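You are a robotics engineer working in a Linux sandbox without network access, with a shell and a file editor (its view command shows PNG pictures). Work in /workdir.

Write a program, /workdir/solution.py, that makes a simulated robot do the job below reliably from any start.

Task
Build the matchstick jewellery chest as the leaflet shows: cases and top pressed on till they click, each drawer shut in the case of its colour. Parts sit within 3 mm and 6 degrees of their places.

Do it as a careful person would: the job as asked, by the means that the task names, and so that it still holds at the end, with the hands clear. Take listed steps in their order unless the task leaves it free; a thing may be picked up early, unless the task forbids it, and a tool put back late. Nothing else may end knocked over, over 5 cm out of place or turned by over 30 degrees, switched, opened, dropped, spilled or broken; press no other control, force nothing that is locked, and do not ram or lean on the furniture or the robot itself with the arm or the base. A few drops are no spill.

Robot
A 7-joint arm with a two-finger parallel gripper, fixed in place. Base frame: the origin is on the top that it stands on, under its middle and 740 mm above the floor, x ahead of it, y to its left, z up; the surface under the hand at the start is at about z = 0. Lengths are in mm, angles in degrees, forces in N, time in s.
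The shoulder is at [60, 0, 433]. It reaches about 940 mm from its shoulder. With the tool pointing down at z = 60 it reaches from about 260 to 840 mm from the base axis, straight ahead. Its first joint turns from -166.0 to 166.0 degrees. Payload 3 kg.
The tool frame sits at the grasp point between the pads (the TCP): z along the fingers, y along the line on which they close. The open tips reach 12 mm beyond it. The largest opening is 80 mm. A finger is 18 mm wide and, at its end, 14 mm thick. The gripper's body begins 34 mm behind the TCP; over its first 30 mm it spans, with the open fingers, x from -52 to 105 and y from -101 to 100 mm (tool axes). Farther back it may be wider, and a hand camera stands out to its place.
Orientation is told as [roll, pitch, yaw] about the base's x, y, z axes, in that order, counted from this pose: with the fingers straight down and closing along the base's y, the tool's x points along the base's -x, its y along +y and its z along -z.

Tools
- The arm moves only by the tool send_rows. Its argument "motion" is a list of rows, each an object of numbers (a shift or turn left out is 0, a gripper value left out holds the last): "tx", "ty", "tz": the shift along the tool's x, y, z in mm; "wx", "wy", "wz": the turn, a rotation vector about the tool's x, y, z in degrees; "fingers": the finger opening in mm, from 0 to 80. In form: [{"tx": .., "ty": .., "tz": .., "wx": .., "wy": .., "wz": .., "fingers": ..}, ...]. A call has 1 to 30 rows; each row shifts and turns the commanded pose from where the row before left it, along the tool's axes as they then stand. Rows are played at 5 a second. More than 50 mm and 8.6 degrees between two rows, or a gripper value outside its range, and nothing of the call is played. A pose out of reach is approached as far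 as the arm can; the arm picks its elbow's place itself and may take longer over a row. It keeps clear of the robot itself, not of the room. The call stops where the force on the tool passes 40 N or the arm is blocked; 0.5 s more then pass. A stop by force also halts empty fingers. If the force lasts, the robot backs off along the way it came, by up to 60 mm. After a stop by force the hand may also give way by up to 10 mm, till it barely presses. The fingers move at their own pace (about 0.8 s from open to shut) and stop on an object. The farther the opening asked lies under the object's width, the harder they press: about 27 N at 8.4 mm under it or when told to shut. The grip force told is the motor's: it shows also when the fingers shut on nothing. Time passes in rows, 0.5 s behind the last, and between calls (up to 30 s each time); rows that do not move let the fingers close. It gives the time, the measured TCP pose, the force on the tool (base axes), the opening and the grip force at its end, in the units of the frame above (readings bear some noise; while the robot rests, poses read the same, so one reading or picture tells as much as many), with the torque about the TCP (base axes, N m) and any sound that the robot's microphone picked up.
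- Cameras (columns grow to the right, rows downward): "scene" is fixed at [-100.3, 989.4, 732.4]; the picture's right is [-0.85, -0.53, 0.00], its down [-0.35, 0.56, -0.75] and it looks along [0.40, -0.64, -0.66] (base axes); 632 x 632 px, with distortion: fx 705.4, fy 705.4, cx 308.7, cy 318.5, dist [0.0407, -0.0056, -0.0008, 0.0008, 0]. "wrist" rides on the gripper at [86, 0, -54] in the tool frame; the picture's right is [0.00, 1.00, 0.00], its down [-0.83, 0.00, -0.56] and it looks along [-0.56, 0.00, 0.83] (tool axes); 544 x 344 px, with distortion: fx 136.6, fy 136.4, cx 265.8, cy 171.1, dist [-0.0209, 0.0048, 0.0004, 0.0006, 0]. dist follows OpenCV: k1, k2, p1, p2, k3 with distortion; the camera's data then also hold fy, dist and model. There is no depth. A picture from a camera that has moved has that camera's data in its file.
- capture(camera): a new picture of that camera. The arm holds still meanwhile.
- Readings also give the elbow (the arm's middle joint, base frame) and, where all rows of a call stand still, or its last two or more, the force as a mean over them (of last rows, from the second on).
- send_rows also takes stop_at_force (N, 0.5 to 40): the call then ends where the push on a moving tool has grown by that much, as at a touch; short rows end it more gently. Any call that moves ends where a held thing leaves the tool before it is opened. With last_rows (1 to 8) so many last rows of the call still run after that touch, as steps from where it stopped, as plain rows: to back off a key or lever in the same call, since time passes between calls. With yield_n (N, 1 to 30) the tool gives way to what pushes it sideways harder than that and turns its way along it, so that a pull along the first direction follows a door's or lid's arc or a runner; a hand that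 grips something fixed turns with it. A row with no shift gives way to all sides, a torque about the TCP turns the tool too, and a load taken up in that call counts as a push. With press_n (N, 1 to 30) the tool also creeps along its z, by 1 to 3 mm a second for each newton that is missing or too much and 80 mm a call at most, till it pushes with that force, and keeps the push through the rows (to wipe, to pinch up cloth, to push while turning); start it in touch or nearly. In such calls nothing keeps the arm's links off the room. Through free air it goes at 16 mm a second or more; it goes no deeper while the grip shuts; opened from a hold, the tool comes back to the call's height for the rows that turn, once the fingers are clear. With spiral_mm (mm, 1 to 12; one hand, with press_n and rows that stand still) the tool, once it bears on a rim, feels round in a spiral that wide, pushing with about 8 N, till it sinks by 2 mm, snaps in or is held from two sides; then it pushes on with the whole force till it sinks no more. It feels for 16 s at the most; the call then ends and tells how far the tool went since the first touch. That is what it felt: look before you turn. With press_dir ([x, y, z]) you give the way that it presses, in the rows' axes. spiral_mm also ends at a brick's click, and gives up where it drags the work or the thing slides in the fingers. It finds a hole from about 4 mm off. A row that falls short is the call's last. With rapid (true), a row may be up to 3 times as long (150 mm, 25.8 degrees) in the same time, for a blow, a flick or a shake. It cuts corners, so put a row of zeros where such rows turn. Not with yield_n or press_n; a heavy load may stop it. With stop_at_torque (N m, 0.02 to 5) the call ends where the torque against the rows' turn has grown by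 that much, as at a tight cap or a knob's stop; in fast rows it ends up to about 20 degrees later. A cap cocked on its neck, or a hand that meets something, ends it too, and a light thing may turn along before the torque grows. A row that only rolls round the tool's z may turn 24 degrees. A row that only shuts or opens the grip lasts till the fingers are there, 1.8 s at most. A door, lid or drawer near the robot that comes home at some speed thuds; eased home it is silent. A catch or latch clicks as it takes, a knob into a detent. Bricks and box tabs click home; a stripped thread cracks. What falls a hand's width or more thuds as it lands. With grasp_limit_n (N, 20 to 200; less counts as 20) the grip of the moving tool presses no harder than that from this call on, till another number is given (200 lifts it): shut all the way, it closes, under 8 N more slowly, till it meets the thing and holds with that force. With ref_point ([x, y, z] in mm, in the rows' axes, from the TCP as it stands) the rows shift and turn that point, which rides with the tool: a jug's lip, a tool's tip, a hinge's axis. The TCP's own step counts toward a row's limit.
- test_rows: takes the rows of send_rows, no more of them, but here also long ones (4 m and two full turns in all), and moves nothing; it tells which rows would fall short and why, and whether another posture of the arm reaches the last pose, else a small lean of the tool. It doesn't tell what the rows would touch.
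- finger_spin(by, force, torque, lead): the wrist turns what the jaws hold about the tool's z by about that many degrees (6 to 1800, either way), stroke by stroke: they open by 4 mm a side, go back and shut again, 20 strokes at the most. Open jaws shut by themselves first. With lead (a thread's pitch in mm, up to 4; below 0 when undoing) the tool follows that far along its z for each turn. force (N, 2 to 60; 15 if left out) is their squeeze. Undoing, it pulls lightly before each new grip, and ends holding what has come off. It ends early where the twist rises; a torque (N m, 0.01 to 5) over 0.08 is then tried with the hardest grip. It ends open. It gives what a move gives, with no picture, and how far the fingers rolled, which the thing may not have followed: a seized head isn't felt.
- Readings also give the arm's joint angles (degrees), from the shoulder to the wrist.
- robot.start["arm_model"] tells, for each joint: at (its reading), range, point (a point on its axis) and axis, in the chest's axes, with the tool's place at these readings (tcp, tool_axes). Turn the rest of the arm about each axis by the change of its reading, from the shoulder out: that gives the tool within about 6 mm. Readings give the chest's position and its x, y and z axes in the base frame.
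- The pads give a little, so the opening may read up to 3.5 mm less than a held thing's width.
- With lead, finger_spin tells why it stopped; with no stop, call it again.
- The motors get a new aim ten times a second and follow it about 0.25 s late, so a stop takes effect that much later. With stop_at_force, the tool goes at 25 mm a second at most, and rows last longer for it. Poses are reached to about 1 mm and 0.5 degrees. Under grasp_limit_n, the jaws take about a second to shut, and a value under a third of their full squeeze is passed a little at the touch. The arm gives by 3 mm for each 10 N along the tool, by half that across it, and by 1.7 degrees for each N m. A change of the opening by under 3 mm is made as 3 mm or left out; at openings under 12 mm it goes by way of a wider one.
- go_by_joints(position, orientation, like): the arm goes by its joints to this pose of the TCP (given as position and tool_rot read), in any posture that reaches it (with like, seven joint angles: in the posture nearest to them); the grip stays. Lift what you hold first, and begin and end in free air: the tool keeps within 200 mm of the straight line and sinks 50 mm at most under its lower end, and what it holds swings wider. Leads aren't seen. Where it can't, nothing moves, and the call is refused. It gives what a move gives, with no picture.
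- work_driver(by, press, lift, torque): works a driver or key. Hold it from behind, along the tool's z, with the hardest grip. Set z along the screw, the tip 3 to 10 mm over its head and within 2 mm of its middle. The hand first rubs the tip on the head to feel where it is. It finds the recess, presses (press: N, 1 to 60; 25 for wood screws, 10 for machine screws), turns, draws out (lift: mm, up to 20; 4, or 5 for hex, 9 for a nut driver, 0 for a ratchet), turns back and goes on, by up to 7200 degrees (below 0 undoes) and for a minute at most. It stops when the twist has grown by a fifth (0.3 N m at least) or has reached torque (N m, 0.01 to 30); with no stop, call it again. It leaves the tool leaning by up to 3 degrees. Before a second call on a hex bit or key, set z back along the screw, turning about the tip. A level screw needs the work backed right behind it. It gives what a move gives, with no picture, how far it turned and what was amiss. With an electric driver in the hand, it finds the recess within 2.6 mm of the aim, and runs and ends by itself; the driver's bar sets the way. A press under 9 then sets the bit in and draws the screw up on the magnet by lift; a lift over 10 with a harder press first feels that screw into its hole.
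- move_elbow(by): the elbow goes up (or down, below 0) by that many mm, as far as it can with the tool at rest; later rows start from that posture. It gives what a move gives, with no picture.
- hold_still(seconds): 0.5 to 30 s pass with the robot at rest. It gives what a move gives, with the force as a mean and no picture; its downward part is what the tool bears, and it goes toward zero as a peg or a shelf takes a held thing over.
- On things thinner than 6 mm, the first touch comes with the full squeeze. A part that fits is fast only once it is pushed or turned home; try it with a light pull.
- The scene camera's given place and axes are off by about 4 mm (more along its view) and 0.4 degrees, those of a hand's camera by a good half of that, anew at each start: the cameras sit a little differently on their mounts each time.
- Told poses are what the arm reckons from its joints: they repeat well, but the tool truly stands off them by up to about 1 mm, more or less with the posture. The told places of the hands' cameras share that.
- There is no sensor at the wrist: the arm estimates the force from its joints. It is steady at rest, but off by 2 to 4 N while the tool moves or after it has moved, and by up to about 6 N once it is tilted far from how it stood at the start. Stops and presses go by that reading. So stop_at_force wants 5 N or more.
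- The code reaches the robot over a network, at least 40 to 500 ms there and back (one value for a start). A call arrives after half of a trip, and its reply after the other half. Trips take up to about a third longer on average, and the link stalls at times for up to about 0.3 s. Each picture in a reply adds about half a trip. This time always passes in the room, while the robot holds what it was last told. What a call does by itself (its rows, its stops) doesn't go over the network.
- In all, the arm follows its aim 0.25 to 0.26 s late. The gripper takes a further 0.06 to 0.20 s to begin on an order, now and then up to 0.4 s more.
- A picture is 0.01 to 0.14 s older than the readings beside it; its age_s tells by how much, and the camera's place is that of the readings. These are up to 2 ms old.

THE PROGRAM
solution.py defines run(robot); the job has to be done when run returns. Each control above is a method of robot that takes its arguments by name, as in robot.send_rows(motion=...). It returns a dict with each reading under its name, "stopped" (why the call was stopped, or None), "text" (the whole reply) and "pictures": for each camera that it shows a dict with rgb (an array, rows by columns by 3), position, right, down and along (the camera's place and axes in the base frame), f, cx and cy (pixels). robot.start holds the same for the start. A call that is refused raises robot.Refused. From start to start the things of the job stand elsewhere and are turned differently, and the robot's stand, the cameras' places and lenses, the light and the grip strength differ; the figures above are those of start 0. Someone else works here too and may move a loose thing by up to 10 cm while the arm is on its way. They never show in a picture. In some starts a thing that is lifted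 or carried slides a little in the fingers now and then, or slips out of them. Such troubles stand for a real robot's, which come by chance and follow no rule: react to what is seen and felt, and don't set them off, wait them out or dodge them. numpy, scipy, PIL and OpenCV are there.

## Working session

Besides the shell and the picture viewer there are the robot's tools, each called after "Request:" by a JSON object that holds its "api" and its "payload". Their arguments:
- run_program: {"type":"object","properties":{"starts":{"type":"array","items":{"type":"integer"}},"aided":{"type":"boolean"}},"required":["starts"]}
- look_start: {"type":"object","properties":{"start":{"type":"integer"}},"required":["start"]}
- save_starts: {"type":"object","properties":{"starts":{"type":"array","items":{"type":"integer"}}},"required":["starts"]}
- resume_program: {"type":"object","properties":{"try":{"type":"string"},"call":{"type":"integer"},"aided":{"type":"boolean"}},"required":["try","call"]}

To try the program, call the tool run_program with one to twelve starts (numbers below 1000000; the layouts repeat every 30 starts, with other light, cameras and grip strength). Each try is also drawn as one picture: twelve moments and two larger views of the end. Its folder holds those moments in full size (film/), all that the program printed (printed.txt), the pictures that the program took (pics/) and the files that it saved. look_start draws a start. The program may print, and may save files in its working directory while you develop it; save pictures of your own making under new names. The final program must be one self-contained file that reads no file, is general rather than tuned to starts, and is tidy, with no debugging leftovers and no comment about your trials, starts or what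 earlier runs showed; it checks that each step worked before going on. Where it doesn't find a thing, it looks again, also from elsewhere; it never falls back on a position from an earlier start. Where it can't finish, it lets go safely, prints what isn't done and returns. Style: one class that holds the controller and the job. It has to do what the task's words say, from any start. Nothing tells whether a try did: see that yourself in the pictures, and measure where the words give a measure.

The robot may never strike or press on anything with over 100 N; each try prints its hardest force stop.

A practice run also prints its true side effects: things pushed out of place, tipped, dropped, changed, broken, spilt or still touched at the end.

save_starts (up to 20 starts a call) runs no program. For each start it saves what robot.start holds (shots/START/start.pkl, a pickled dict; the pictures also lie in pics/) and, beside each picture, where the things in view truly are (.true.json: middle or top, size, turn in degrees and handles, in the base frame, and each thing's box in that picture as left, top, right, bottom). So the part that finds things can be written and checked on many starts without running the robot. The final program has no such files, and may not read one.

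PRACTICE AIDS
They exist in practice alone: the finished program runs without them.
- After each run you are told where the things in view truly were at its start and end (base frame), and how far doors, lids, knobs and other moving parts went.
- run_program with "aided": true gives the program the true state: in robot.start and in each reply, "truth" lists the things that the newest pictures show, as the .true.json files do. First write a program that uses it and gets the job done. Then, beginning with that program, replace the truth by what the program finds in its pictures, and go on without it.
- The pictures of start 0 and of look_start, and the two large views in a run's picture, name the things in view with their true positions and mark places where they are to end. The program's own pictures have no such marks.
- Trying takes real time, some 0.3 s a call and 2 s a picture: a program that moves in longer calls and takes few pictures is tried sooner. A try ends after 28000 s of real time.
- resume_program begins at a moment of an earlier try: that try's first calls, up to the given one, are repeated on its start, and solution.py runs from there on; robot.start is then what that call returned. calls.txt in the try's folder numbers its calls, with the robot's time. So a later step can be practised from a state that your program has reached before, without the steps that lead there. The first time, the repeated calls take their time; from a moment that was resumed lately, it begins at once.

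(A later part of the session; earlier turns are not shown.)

```bash
cd /workdir/dev/v2 && ls -la && wc -l geo.py vis.py models.py job.py && cat make.py
```

```text
total 2480
drwxr-xr-x 2 agent agent    4096 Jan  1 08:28 .
drwxr-xr-x 4 agent agent    4096 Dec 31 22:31 ..
-rw-r--r-- 1 agent agent    7826 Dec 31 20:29 b2.py
-rw-r--r-- 1 agent agent    6808 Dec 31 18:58 bundle.py
-rw-r--r-- 1 agent agent    1758 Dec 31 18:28 common.py
-rw-r--r-- 1 agent agent     960 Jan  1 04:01 crops.py
-rw-r--r-- 1 agent agent    2311 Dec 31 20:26 dims.json
-rw-r--r-- 1 agent agent    2175 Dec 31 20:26 dims_old.json
-rw-r--r-- 1 agent agent    7574 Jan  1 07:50 dry.py
-rw-r--r-- 1 agent agent     671 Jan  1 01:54 dry2.py
-rw-r--r-- 1 agent agent     957 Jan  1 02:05 dry3.py
-rw-r--r-- 1 agent agent    1368 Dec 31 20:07 exp1.py
-rw-r--r-- 1 agent agent    1174 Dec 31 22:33 exp2.py
-rw-r--r-- 1 agent agent    1560 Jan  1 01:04 exp3.py
-rw-r--r-- 1 agent agent    1370 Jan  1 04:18 exp4.py
-rw-r--r-- 1 agent agent    2641 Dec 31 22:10 geo.py
-rw-r--r-- 1 agent agent    1662 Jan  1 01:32 ik.py
-rw-r--r-- 1 agent agent   57315 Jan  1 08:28 job.py
-rw-r--r-- 1 agent agent   39585 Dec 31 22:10 job_028.py
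-rw-r--r-- 1 agent agent   41050 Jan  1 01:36 job_031.py
-rw-r--r-- 1 agent agent   45514 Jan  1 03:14 job_034.py
-rw-r--r-- 1 agent agent   50469 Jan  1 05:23 job_036.py
-rw-r--r-- 1 agent agent   52523 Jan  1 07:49 job_037.py
-rw-r--r-- 1 agent agent   56227 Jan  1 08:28 job_038.py
-rw-r--r-- 1 agent agent   82498 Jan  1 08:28 lib.py
-rw-r--r-- 1 agent agent     328 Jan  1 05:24 make.py
-rw-r--r-- 1 agent agent     674 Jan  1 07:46 mem.py
-rw-r--r-- 1 agent agent     696 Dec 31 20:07 mkres.py
-rw-r--r-- 1 agent agent    3132 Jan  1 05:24 models.py
-rw-r--r-- 1 agent agent    4100 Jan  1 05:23 models_param.py
-rw-r--r-- 1 agent agent     322 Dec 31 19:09 only_survey.py
-rw-r--r-- 1 agent agent     725 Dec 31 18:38 res.py
-rw-r--r-- 1 agent agent    2003 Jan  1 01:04 res_state.py
-rw-r--r-- 1 agent agent 1554119 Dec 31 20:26 resid.pkl
-rw-r--r-- 1 agent agent    7495 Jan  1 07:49 spy.py
-rw-r--r-- 1 agent agent  131470 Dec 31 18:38 state.pkl
-rw-r--r-- 1 agent agent   29362 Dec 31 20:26 state2.pkl
-rw-r--r-- 1 agent agent    2026 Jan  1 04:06 sv.py
-rw-r--r-- 1 agent agent     629 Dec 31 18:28 t1.py
-rw-r--r-- 1 agent agent    1495 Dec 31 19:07 t10.py
-rw-r--r-- 1 agent agent     774 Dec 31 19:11 t11.py
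-rw-r--r-- 1 agent agent    1028 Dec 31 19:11 t12.py
-rw-r--r-- 1 agent agent     822 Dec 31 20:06 t13.py
-rw-r--r-- 1 agent agent    1170 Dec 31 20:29 t14.py
-rw-r--r-- 1 agent agent    1636 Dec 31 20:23 t15.py
-rw-r--r-- 1 agent agent     895 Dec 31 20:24 t16.py
-rw-r--r-- 1 agent agent    1049 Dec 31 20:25 t17.py
-rw-r--r-- 1 agent agent     725 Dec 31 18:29 t2.py
-rw-r--r-- 1 agent agent     782 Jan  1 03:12 t20.py
-rw-r--r-- 1 agent agent     687 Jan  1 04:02 t21.py
-rw-r--r-- 1 agent agent    1250 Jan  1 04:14 t22.py
-rw-r--r-- 1 agent agent     821 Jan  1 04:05 t23.py
-rw-r--r-- 1 agent agent     715 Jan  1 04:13 t24.py
-rw-r--r-- 1 agent agent    1078 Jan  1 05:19 t25.py
-rw-r--r-- 1 agent agent     958 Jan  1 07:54 t26.py
-rw-r--r-- 1 agent agent     599 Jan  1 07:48 t27.py
-rw-r--r-- 1 agent agent     535 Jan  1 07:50 t28.py
-rw-r--r-- 1 agent agent    1189 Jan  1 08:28 t29.py
-rw-r--r-- 1 agent agent     923 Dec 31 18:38 t3.py
-rw-r--r-- 1 agent agent    1441 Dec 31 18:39 t4.py
-rw-r--r-- 1 agent agent    1232 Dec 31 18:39 t5.py
-rw-r--r-- 1 agent agent     997 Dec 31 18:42 t6.py
-rw-r--r-- 1 agent agent    1363 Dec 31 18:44 t7.py
-rw-r--r-- 1 agent agent    2488 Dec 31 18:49 t8.py
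-rw-r--r-- 1 agent agent     857 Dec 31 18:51 t9.py
-rw-r--r-- 1 agent agent    1296 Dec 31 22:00 tb.py
-rw-r--r-- 1 agent agent     770 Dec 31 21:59 tb2.py
-rw-r--r-- 1 agent agent    1678 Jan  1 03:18 th.py
-rw-r--r-- 1 agent agent    1083 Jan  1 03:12 th2.py
-rw-r--r-- 1 agent agent     727 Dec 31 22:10 tk.py
-rw-r--r-- 1 agent agent     621 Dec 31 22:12 tl.py
-rw-r--r-- 1 agent agent    1184 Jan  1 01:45 tm.py
-rw-r--r-- 1 agent agent     626 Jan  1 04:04 tp.py
-rw-r--r-- 1 agent agent    1460 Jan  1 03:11 ts.py
-rw-r--r-- 1 agent agent    1807 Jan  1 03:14 ts2.py
-rw-r--r-- 1 agent agent     718 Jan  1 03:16 ts3.py
-rw-r--r-- 1 agent agent     806 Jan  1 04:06 ts4.py
-rw-r--r-- 1 agent agent   19487 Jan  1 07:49 vis.py
-rw-r--r-- 1 agent agent   18078 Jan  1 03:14 vis_034.py
-rw-r--r-- 1 agent agent   19712 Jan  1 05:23 vis_036.py
-rw-r--r-- 1 agent agent   19383 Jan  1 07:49 vis_037.py
   77 geo.py
  372 vis.py
   48 models.py
 1060 job.py
 1557 total
import sys
geo=open('geo.py').read(); vis=open('vis.py').read().split('\n',2)[2]; mod=open('models.py').read().split('\n',1)[1]
out=geo.rstrip('\n')+'\n\n'+vis.rstrip('\n')+'\n\n\n'+mod+open('job.py').read()
open('lib.py','w').write(out)
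open('/workdir/solution.py','w').write(out+''.join(open(f).read() for f in sys.argv[1:]))
```

```bash
cd /workdir/dev/v2 && cat geo.py models.py | cut -c1-200
```

```text
import contextlib
import itertools

import cv2
import numpy as np
from numpy.linalg import inv, norm
from scipy.sparse import csr_matrix
from scipy.sparse.csgraph import dijkstra
from scipy.spatial import cKDTree
from scipy.spatial.transform import Rotation


def frame(position=(0, 0, 0), yaw=0, pitch=0, roll=0):
    pose = np.eye(4)
    pose[:3, :3] = Rotation.from_euler('xyz', [roll, pitch, yaw], degrees=True).as_matrix()
    pose[:3, 3] = position
    return pose


DOWN = np.diag([-1.0, 1.0, -1.0, 1.0])


def tool(position, yaw=0, pitch=0, roll=0):
    return frame(position, yaw, pitch, roll) @ DOWN


def shifted(pose, by):
    pose = pose.copy()
    pose[:3, 3] += by
    return pose


def heading(pose):
    return np.degrees(np.arctan2(-pose[0, 1], pose[1, 1]))


def turn_between(a, b):
    return Rotation.from_matrix(a[:3, :3].T @ b[:3, :3]).as_rotvec(degrees=True)


def blend(a, b, shares):
    poses = np.tile(np.eye(4), (len(shares), 1, 1))
    poses[:, :3, 3] = a[:3, 3] + np.outer(shares, b[:3, 3] - a[:3, 3])
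    turns = Rotation.from_rotvec(np.outer(shares, turn_between(a, b)), degrees=True)
    poses[:, :3, :3] = a[:3, :3] @ turns.as_matrix()
    return poses


def rows_through(poses):
    rows = []
    for a, b in zip(poses, poses[1:]):
        values = [*(a[:3, :3].T @ (b[:3, 3] - a[:3, 3])), *turn_between(a, b)]
        rows.append(dict(zip(('tx', 'ty', 'tz', 'wx', 'wy', 'wz'), map(float, values))))
    return rows


def box(x, y, z, pose=np.eye(4)):
    spans = np.array([x, y, z], float)
    return pose @ frame(spans.mean(1)), np.abs(spans[:, 1] - spans[:, 0]) / 2


def gaps(poses_a, halves_a, poses_b, halves_b):
    """Clearances between two broadcast sets of boxes, by their separating axes."""
    turn_a = np.swapaxes(poses_a[..., :3, :3], -1, -2)
    turn = turn_a @ poses_b[..., :3, :3]
    size = np.abs(turn)
    shift = (turn_a @ (poses_b[..., :3, 3] - poses_a[..., :3, 3])[..., None])[..., 0]
    faces_a = np.abs(shift) - halves_a - (size * halves_b[..., None, :]).sum(-1)
    faces_b = np.abs((turn * shift[..., None]).sum(-2)) - halves_b - (size * halves_a[..., None]).sum(-2)
    i, j = [1, 2, 0], [2, 0, 1]
    edges = (np.abs(shift[..., j, None] * turn[..., i, :] - shift[..., i, None] * turn[..., j, :])
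             - halves_a[..., i, None] * size[..., j, :] - halves_a[..., j, None] * size[..., i, :]
             - halves_b[..., None, i] * size[..., j] - halves_b[..., None, j] * size[..., i])
    edges = np.where(size < 0.999, edges / np.sqrt(np.maximum(1 - turn ** 2, 1e-6)), -np.inf)
    return np.maximum(np.maximum(faces_a.max(-1), faces_b.max(-1)), edges.max((-1, -2)))


from vis import *
# ---- the things: x points to the back of the chest, z up from a part's underside


def case_shape(colour):
    return shape(block('sticks', 28.8, 29, (0, 26.7)), block('dark', (-28.82, -20), 23.7, (7.7, 26.7)),
                 block(colour, 28.8, 29, (26.7, 29.9)), block('wood', 23.5, 23.5, (29.9, 32.8)),
                 block('wood', 24.5, 24.5, (-0.02, 0)))


def drawer_shape(colour):
    return shape(block('pale', (-21.7, 23.6), 21.1, (0, 2)), block('felt', (-21.7, 23.6), 21.1, (2, 4)),
                 *(block('pale', (-24, 26.8), (21.1 * side, 23.3 * side), (0, 18.7)) for side in (-1, 1)),
                 block('pale', (23.6, 26.8), 21.1, (0, 18.7)), block('pale', (-24, -21.7), 21.1, (0, 18.7)),
                 block('sticks', (-26.6, -24), 23.3, (0, 15.5)), block(colour, (-26.6, -24), 23.3, (15.5, 18.5)),
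                 turned(colour, (5.7, 5.7), (31.1, 39.3), frame((0, 0, 9.9), pitch=-90), 12))


def hand_shape(opening):
    def section(side, inner, outer, z):
        low, high = sorted((side * (opening / 2 + inner), side * (opening / 2 + outer)))
        return np.array([(-9.5, low, z), (9.5, low, z), (9.5, high, z), (-9.5, high, z)], float)

    links = (((0, 15, -4), (0, 15, 12.5)), ((14, 27, -18), (6, 15, -4)), ((10, 27, -34), (10, 27, -18)))
    return shape(block('hand', (-60, 19), 104, (-100, -33)),
                 *(prism('hand', section(side, *near), section(side, *far)) for side in (-1, 1) for near, far in links))


MODELS = {
    'board': shape(block('mat', (-119.4, 179.1), 339.1, (-0.02, 0)), block('sticks', (-119.4, 179.1), 339.1, (-19, -0.02))),
    'cleats': shape(*(block('wood', (45.5 * side, 56.9 * side), 30.7, (0, 8.9)) for side in (-1, 1)),
                    *(block('wood', 26.9, (52.2 * side, 64.1 * side), (0, 8.9)) for side in (-1, 1))),
    'holder': shape(block('wood', 9.5, 33.2, (0, 9))),
    'foot': shape(block('sticks', 44.8, 52.05, (0, 10)), block('red', 44.8, 52.05, (10, 13.4)),
                  block('brown', 42.3, 49.6, (10, 13.42)), block('wood', 23.6, 23.6, (10, 16.45))),
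    'top': shape(block('sticks', 28.8, 41.9, (0, 10.1)), block('red', 28.8, 41.9, (10.1, 14.6)),
                 block('brown', 26.1, 39.8, (10, 14.62)), block('dark', (16.6, 23), 28.6, (10, 14.64)),
                 *(turned('wood', (2.6, 2.6), (10, 24.3), frame((-11.15, y, 0)), 8) for y in (-27.1, 27.1))),
    'mirror': shape(block('wood', (0, 3), 27.8, (0, 61.3)), block('wood', (-3, 0), 27.8, (0, 62.2)),
                    block('red', (-3, -0.5), 27.8, (62.2, 65)), block('glass', (-3.02, 0), 21.85, (20.4, 51.9))),
    **{side + ' cone': shape(turned('wood', (8.7, 8.7), (0, 10.1)), turned('wood', (8.7, 2.5), (10.1, 33.6)))
       for side in ('left', 'right')},
    **{colour + ' case': case_shape(colour) for colour in COLOURS},
    **{colour + ' drawer': drawer_shape(colour) for colour in COLOURS}}
MODELS['stand'] = shape(*MODELS['mirror']['solids'], *MODELS['holder']['solids'])
MODELS['nest'] = shape(*MODELS['cleats']['solids'], *MODELS['foot']['solids'])
MODELS['bench'] = shape(*MODELS['nest']['solids'], *MODELS['board']['solids'])
```

```bash
cd /workdir/dev/v2 && cat vis.py
```

```text
from geo import *
from scipy.ndimage import map_coordinates

COLOURS = ('red', 'green', 'blue', 'yellow')
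TINTS = {'room': (170, 170, 170), 'hand': (150, 150, 150), 'mat': (55, 58, 62), 'glass': (45, 47, 50),
         'wood': (179, 122, 66), 'sticks': (114, 80, 44), 'pale': (175, 132, 78), 'brown': (95, 55, 31), 'dark': (28, 19, 11),
         'felt': (60, 15, 12), 'red': (120, 25, 16), 'green': (30, 70, 24), 'blue': (24, 36, 95), 'yellow': (160, 122, 25)}
STUFF = {name: k for k, name in enumerate(TINTS)}
PAINT = np.array(list(TINTS.values()), float)


def moved(pose, points):
    return points @ pose[:3, :3].T + pose[:3, 3]


def prism(stuff, bottom, top):
    after = np.roll(bottom, -1, 0)
    axis = np.cross(bottom[1] - bottom[0], bottom[2] - bottom[1])
    normals = np.r_[np.cross(after - bottom, top - bottom), [-axis, axis]]
    normals /= norm(normals, axis=1, keepdims=True)
    offsets = (normals * np.r_[bottom, bottom[:1], top[:1]]).sum(1)
    edges = np.stack([np.r_[bottom, top, bottom], np.r_[after, np.roll(top, -1, 0), top]], 1)
    return np.c_[normals, offsets], edges, STUFF[stuff]


def block(stuff, x, y, z):
    (x0, x1), (y0, y1), z = (np.sort(s) if np.ndim(s) else (-s, s) for s in (x, y, z))
    return prism(stuff, *(np.array([(x0, y0, h), (x1, y0, h), (x1, y1, h), (x0, y1, h)], float) for h in z))


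def turned(stuff, radii, z, pose=np.eye(4), sides=16):
    angles = np.arange(sides) * 2 * np.pi / sides
    return prism(stuff, *(moved(pose, np.c_[r * np.cos(angles), r * np.sin(angles), np.full(sides, h)])
                          for r, h in zip(radii, z)))


def shape(*solids):
    planes, edges, stuffs = zip(*solids)
    counts = [len(p) for p in planes]
    edges = np.concatenate(edges)
    middle = (edges.min((0, 1)) + edges.max((0, 1))) / 2
    return {'planes': np.concatenate(planes), 'firsts': np.cumsum([0] + counts[:-1]), 'edges': edges,
            'solid': np.repeat(np.arange(len(counts)), counts), 'stuff': np.array(stuffs),
            'solids': solids, 'middle': middle, 'radius': norm(edges - middle, axis=2).max()}


def cast(bodies, origin, rays):
    """Depth, stuff, normal and body that each unit ray meets first."""
    depth, normal = np.full(len(rays), np.inf), np.zeros((len(rays), 3))
    stuff, body = np.zeros(len(rays), int), np.full(len(rays), -1)
    for k, (model, pose) in enumerate(bodies):
        middle = moved(pose, model['middle']) - origin
        near = np.flatnonzero(middle @ middle - np.maximum(rays @ middle, 0) ** 2 < model['radius'] ** 2)
        if not len(near):
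            continue
        normals = model['planes'][:, :3] @ pose[:3, :3].T
        slope = rays[near] @ normals.T + 1e-12
        reach = (model['planes'][:, 3] - normals @ (origin - pose[:3, 3])) / slope
        entries = np.where(slope < 0, reach, -np.inf)
        enter = np.maximum.reduceat(entries, model['firsts'], 1)
        leave = np.minimum.reduceat(np.where(slope > 0, reach, np.inf), model['firsts'], 1)
        enter[(enter > leave) | (enter < 0)] = np.inf
        first = enter.min(1) < depth[near] - 1e-6
        near, solid = near[first], enter[first].argmin(1)
        face = np.where(model['solid'] == solid[:, None], entries[first], -np.inf).argmax(1)
        depth[near], normal[near], stuff[near], body[near] = enter[first].min(1), normals[face], model['stuff'][solid], k
    return depth, stuff, normal, body


def develop(shot):
    lens = np.array([[shot['f'], 0, shot['cx']], [0, shot['fy'], shot['cy']], [0, 0, 1]])
    maps = cv2.initUndistortRectifyMap(lens, np.array(shot['dist']), None, lens, shot['rgb'].shape[1::-1], cv2.CV_32FC1)
    place = np.eye(4)
    place[:3, :3] = Rotation.from_matrix(np.array([shot['right'], shot['down'], shot['along']]).T).as_matrix()
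    place[:3, 3] = shot['position']
    rgb = cv2.remap(shot['rgb'].astype(np.float32), *maps, cv2.INTER_CUBIC, borderMode=cv2.BORDER_REPLICATE)
    rgb = np.maximum(rgb, 0)
    return {'rgb': rgb, 'likeness': likeness(rgb), 'lens': lens, 'place': place, 'hand': place}


def project(view, points):
    seen = moved(inv(view['place']), points) @ view['lens'].T
    return seen[..., :2] / np.maximum(seen[..., 2:], 1)


def rays_of(view, pixels):
    rays = np.c_[pixels, np.ones(len(pixels))] @ inv(view['lens']).T @ view['place'][:3, :3].T
    return rays / norm(rays, axis=1, keepdims=True)


def within(view, pixels, margin=0):
    return ((pixels >= margin) & (pixels <= np.array(view['rgb'].shape[1::-1]) - 1 - margin)).all(-1)


def outline(view, model, pose, others):
    """Points on the visible edges of a body, the directions across them, their runs and the stuffs on both sides."""
    ends, origin = moved(pose, model['edges']), view['place'][:3, 3]
    counts = np.clip(np.rint(norm(np.diff(project(view, ends), axis=1)[:, 0], axis=1) / 1.5), 1, 240).astype(int)
    edge = np.repeat(np.arange(len(ends)), counts)
    share = (np.arange(len(edge)) - (np.cumsum(counts) - counts)[edge] + 0.5) / counts[edge]
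    tangents = (ends[:, 1] - ends[:, 0])[edge]
    points = ends[edge, 0] + share[:, None] * tangents
    across, distance = unit(np.cross(tangents, points - origin)), norm(points - origin, axis=1)
    met = cast([(model, pose)] + others, origin, unit(np.r_[points - 0.04 * across, points + 0.04 * across] - origin))
    depth, stuff, normal, body = (a.reshape(2, len(edge), *a.shape[1:]) for a in met)
    keep = (((np.abs(depth - distance) < 0.6) & (body == 0)).any(0) & (depth > distance - 0.6).all(0)
            & ((stuff[0] != stuff[1]) | ((normal[0] * normal[1]).sum(1) < 0.7) | (depth.max(0) > distance + 6))
            & (stuff != STUFF['hand']).all(0) & within(view, project(view, points), 3))
    marks = np.c_[edge, (share * np.ceil(counts / 8)[edge]).astype(int), stuff.T][keep]
    marks, run = np.unique(marks, axis=0, return_inverse=True)
    return points[keep], across[keep], run.ravel(), marks[:, 2:]


def unit(vectors):
    return vectors / (norm(vectors, axis=-1, keepdims=True) + 1e-9)


def steps_seen(view, model, pose, others, reach):
    """For each run of edge points: the offsets (pixels) and strengths of the colour steps that the picture shows near it."""
    points, across, run, stuffs = outline(view, model, pose, others)
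    if not len(run):
        return None
    pixels = project(view, points)
    way = (project(view, points + 0.1 * across) - pixels) / 0.1
    offsets = np.arange(-reach - 1.25, reach + 1.3, 0.5)
    spots = (pixels[:, None] + offsets[:, None] * unit(way)[:, None]).astype(np.float32)
    counts = np.bincount(run)
    mean = csr_matrix((1 / counts[run], (run, np.arange(len(run)))))
    profile = (mean @ cv2.remap(view['rgb'], spots, None, cv2.INTER_CUBIC).reshape(len(run), -1)).reshape(len(counts), -1, 3)
    change = profile[:, 3:] - profile[:, :-3]
    level = norm(profile[:, 3:] + profile[:, :-3], axis=2) / 2
    expected = unit(np.array([PAINT[stuffs[:, 1]] * shade - PAINT[stuffs[:, 0]] for shade in (0.55, 1, 1.8)]))
    step = np.maximum(np.einsum('rkc,src->srk', change, expected).max(0), 1e-3)
    before, here, after = step[:, :-2], step[:, 1:-1], step[:, 2:]
    peak = (here > before) & (here >= after)
    offsets = offsets[2:-3] + 0.25 + 0.25 * (after - before) / np.maximum(2 * here - before - after, 1e-6) * peak
    contrast = here * (here / (norm(change, axis=2)[:, 1:-1] + 1e-2)) / (8 + 0.15 * level[:, 1:-1] + 12 / np.sqrt(counts)[:, None])
    return {'offsets': offsets, 'strengths': peak * contrast ** 2 / (1 + contrast ** 2), 'weights': np.minimum(counts / 8, 1),
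            'rates': mean @ (np.c_[across, np.cross(points, across)] * norm(way, axis=1, keepdims=True))}


def levers(about):
    """The twist in the base frame that each shift (mm) and turn (degree) in the given frame makes."""
    turn = about[:3, :3] * np.radians(1)
    return np.block([[about[:3, :3], np.cross(about[:3, 3], turn.T).T], [np.zeros((3, 3)), turn]])


def twist(values):
    pose = frame(values[:3])
    pose[:3, :3] = Rotation.from_rotvec(values[3:], degrees=True).as_matrix()
    return pose


def pull(seen, expected, width):
    """Each run's likeliest offset near the expected one, and its weight."""
    likely = seen['strengths'] * np.exp(-0.5 * ((seen['offsets'] - expected[:, None]) / width) ** 2)
    best = likely.argmax(1)[:, None]
    return np.take_along_axis(seen['offsets'], best, 1)[:, 0], likely.max(1) * seen['weights']


def refine(views, model, pose, about, spread, prior, reaches=(3, 2), mount=(0,) * 6):
    """Fits pose to the pictures. It may shift and turn in the frame about by spread, counted from prior."""
    scales = np.r_[spread, mount]
    start = inv(about) @ pose @ inv(prior) @ about
    state = np.r_[start[:3, 3], turn_between(np.eye(4), start), np.zeros(6)]
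    for reach in reaches:
        here = about @ twist(state[:6])
        pose, found = here @ inv(about) @ prior, []
        for view in views:
            view = {**view, 'place': view['hand'] @ twist(state[6:]) @ inv(view['hand']) @ view['place']}
            seen = steps_seen(view, model, pose, view['others'], reach)
            if seen:
                seen['rates'] = seen['rates'] @ np.c_[levers(here), -levers(view['hand'])]
                found.append(seen)
        if not found:
            return {'pose': pose, 'score': 0, 'support': 0, 'mount': np.eye(4)}
        seen = {key: np.concatenate([s[key] for s in found]) for key in ('offsets', 'strengths', 'weights', 'rates')}
        rates, change = seen['rates'] * scales, np.zeros(12)
        for width in np.linspace(reach / 2, reach / 3, 5):
            offsets, weights = pull(seen, rates @ change, width)
            normal = 2 * rates.T @ (rates * weights[:, None]) + np.eye(12)
            change = np.linalg.solve(normal, 2 * rates.T @ (weights * offsets) - state / np.maximum(scales, 1e-3) * (scales > 0))
        state = state + change * scales
    total = seen['weights'].sum()
    return {'pose': about @ twist(state[:6]) @ inv(about) @ prior, 'mount': twist(state[6:]),
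            'score': weights.sum() - 0.15 * total, 'support': weights.sum() / total}


def search(view, model, pose, about, spread, reach, tries=6, draw=np.random.default_rng(0)):
    """The best fit among the likeliest poses within reach (pixels) of pose."""
    seeds = [pose]
    seen = steps_seen(view, model, pose, view['others'], reach)
    if seen:
        rates = seen['rates'] @ levers(about)
        changes = draw.uniform(-1, 1, (6000, 6)) * spread * draw.uniform(0.3, 2, (6000, 1))
        grid = np.arange(-reach - 3, reach + 3.1, 0.5)
        table = np.stack([pull(seen, np.full(len(rates), offset), 1.2)[1] for offset in grid], 1)
        offsets = changes @ rates.T
        scores = table[np.arange(len(rates)), np.clip(np.rint(2 * (offsets - grid[0])), 0, len(grid) - 1).astype(int)].sum(1)
        for _ in range(tries):
            best = scores.argmax()
            seeds.append(about @ twist(changes[best]) @ inv(about) @ pose)
            scores[np.sqrt(((offsets - offsets[best]) ** 2).mean(1)) < 1.8] = -1
    return max((refine([view], model, seed, about, spread, pose, (4, 3, 2)) for seed in seeds), key=score)


def chroma(rgb):
    logs = np.log(rgb + 8)
    return logs[..., 0] - logs[..., 1] + 1j * (logs[..., 2] - logs[..., 1])


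def likeness(rgb):
    """How much each pixel looks like each stuff, in per cent."""
    rgb = cv2.GaussianBlur(rgb, (0, 0), 0.6)
    red, green, blue = np.moveaxis(rgb, 2, 0)
    unclipped = green * np.minimum(1.25, (green / (blue + 1)) ** 0.7)
    rgb[..., 0] += np.clip((red - 225) / 20, 0, 1) * np.maximum(unclipped - red, 0)
    colour = chroma(rgb)
    plain = colour[np.abs(colour) < 0.25]
    colour = colour - np.median(plain.real) - 1j * np.median(plain.imag)
    grey = np.exp(-0.5 * (np.abs(colour) / 0.16) ** 2)
    maps = []
    for name, tint in zip(TINTS, chroma(PAINT)):
        width = {'green': 0.5, 'blue': 0.6, 'red': 0.33, 'felt': 0.4, 'yellow': 0.17}.get(name, 0.24)
        hue = np.exp(-0.5 * (np.angle(colour * np.conj(tint)) / width) ** 2)
        maps.append(grey if abs(tint) < 0.2 else hue * (1 - grey))
    bright = np.log(rgb.mean(2) + 8)
    dark = np.clip(0.1 + np.percentile(bright, 15) - bright, 0, 0.7) / 0.7
    maps[STUFF['dark']] = np.maximum(dark, 0.15 * (1 - grey))
    maps[STUFF['sticks']] *= 1 - 0.6 * dark
    return np.rint(100 * np.array(maps)).astype(np.uint8)


def sprite(model, way):
    """Points on and around a body as seen from a direction, with their stuffs and weights."""
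    if way not in model.setdefault('sprites', {}):
        toward = unit(np.array(way, float))
        side = unit(np.cross(toward, (0.01, 0.02, 1)))
        axes = np.array([side, np.cross(toward, side)])
        flat = (model['edges'][:, 0] - model['middle']) @ axes.T
        grid = np.mgrid[-1:1:60j, -1:1:60j].reshape(2, -1).T * (np.abs(flat).max(0) * 1.25 + 5)
        origin = model['middle'] + 8 * model['radius'] * toward
        rays = unit(model['middle'] + grid @ axes - origin)
        depth, stuff, _, body = cast([(model, np.eye(4))], origin, rays)
        points = origin + rays * np.where(body < 0, 8 * model['radius'], depth)[:, None]
        gap = cKDTree(grid[body == 0]).query(grid)[0]
        stuff[(body < 0) & ((gap < 2) | (gap > 7))] = -1
        kinds, counts = np.unique(stuff[stuff >= 0], return_counts=True)
        counts = (1.6 * np.sqrt(counts)).astype(int)
        shuffled = np.random.default_rng(0).permutation(len(stuff))
        chosen = np.concatenate([shuffled[stuff[shuffled] == kind][:count] for kind, count in zip(kinds, counts)])
        weights = counts * np.where(kinds >= STUFF['red'], 2.5 if way[2] > -2 else 0.5, 1)
        model['sprites'][way] = points[chosen], stuff[chosen], counts, weights / weights.sum()
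    return model['sprites'][way]


def resemblance(view, model, poses):
    ways = np.einsum('ni,nij->nj', view['place'][:3, 3] - poses[:, :3, 3] - poses[:, :3, :3] @ model['middle'], poses[:, :3, :3])
    ways = np.rint(4 * unit(ways)).astype(int)
    codes = ways @ (100, 10, 1)
    camera = view['lens'] @ inv(view['place'])[:3]
    scores = np.zeros(len(poses))
    height, width = view['rgb'].shape[:2]
    for code in np.unique(codes):
        group = np.flatnonzero(codes == code)
        points, stuff, counts, weights = sprite(model, tuple(ways[group[0]]))
        x, y, z = np.moveaxis(np.float32(camera @ poses[group]) @ np.float32(np.c_[points, np.ones(len(points))].T), 1, 0)
        z = np.maximum(z, 1)
        x, y = np.clip(x / z + 0.5, 0, width - 1).astype(int), np.clip(y / z + 0.5, 0, height - 1).astype(int)
        means = np.add.reduceat(view['likeness'][stuff, y, x], np.cumsum(counts) - counts, 1, int) / (100 * counts)
        scores[group] = np.exp(np.log(0.1 + 0.9 * means) @ weights)
    return scores


def colours_at(view, points):
    return cv2.remap(view['rgb'], project(view, points)[None].astype(np.float32), None, cv2.INTER_LINEAR)[0]


def vividness(view, model, pose):
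    """How strongly the picture shows the colour of a small, plain body where it would lie."""
    points = moved(pose, model['middle'] + 0.7 * (model['edges'][:, 0] - model['middle']))
    return (chroma(colours_at(view, points)) * np.conj(chroma(PAINT[model['stuff'][0]]))).real.mean()


def hunt(view, model, seeds, jitter, count, sway=0, settle=np.asarray, draw=np.random.default_rng(0)):
    """The poses, slid, turned and swayed a little from the seeds, at which the picture looks most like the body."""
    if not len(seeds):
        return []
    scores = resemblance(view, model, seeds)
    best = []
    while len(best) < 3 * count and scores.max() > 0:
        best.append(seeds[scores.argmax()])
        scores[(norm(seeds[:, :3, 3] - best[-1][:3, 3], axis=1) < 4 * jitter)
               & ((seeds[:, :3, :3] * best[-1][:3, :3]).sum((1, 2)) > 2.6)] = 0
    best = np.array(best)
    for share in np.repeat((1, 0.6, 0.3), 3 if sway else 1):
        changes = draw.normal(0, share, (60, 5)) * (jitter, jitter, sway, sway, 6)
        changes[0] = 0
        trials = np.repeat(best[:, None], 60, 1)
        trials[..., :3, :3] = Rotation.from_rotvec(changes[:, 2:], degrees=True).as_matrix() @ trials[..., :3, :3]
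        trials[..., :2, 3] += changes[:, :2]
        trials = settle(trials.reshape(-1, 4, 4))
        scores = resemblance(view, model, trials).reshape(len(best), 60)
        best = trials.reshape(-1, 60, 4, 4)[np.arange(len(best)), scores.argmax(1)]
    scores = scores.max(1)
    return [best[k] for k in np.argsort(-scores)[:count] if scores[k] > 0.45]


def score(fit):
    return fit['score']


def spread_over(places, rests, turn):
    """Every resting pose at every place and every heading."""
    turned_rests = np.array([frame(yaw=yaw) @ rest for rest in rests for yaw in range(0, 360, turn)])
    poses = np.repeat(turned_rests[None], len(places), 0)
    poses[..., :3, 3] += places[:, None]
    return poses.reshape(-1, 4, 4)


def joined(*bodies):
    solids = []
    for model, pose in bodies:
        for planes, edges, stuff in model['solids']:
            normals = planes[:, :3] @ pose[:3, :3].T
            solids.append((np.c_[normals, planes[:, 3] + normals @ pose[:3, 3]], moved(pose, edges), stuff))
    return shape(*solids)


def among(view, others, hiding=()):
    """The view, with the pixels that the bodies in hiding account for made neutral."""
    mask = np.zeros(view['rgb'].shape[:2], np.uint8)
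    for model, pose in hiding:
        for _, edges, _ in model['solids']:
            corners = np.clip(project(view, moved(pose, edges[:, 0])), -5000, 5000)
            cv2.fillConvexPoly(mask, cv2.convexHull(np.rint(corners).astype(np.int32)), 1)
    return {**view, 'others': others, 'mask': mask, 'unmasked': view['likeness'],
            'likeness': np.where(mask, np.uint8(30), view['likeness'])}


def overlapping(view):
    """The view for a body that may lie in front of the known ones."""
    surroundings = np.where(view['mask'], np.uint8(60), view['unmasked'][:1])
    return {**view, 'likeness': np.r_[surroundings, view['unmasked'][1:]]}


def dropper(bodies, model, middle):
    """A function that lowers poses of the model near middle till they touch the bodies or level 0."""
    cells = np.mgrid[-300:301:3, -300:301:3, 0:1].reshape(3, -1).T + np.r_[middle[:2], 0]
    origin = np.r_[middle[:2], 1e5]
    rays = unit(cells - origin)
    ground = np.maximum(origin[2] + cast(bodies, origin, rays)[0] * rays[:, 2], 0).reshape(201, 201)
    hull = np.concatenate([model['edges'][:, 0] + share * np.diff(model['edges'], axis=1)[:, 0] for share in (0, 0.25, 0.5, 0.75)])
    hull = hull[np.unique(np.rint((hull - model['middle']) / 9), axis=0, return_index=True)[1]]

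    def drop(poses):
        for batch in np.array_split(poses, 1 + len(poses) // 5000):
            x, y, z = np.moveaxis(batch[:, :3] @ np.c_[hull, np.ones(len(hull))].T, 1, 0)
            i, j = (np.clip((values - centre) / 3 + 100.5, 0, 200).astype(int) for values, centre in zip((x, y), middle))
            batch[:, 2, 3] += (ground[i, j] - z).max(1)
        return poses

    return drop


def colourful(view, places, size):
    """Those places at which the picture shows something with colour that is not accounted for."""
    pixels = project(view, places)
    inside = within(view, pixels, 4)
    x, y = pixels[inside].astype(int).T
    colour = np.where(view['mask'], 0, 1 - view['likeness'][STUFF['room']] / 100)
    return places[inside][cv2.blur(colour, (size, size))[y, x] > 0.2]
```

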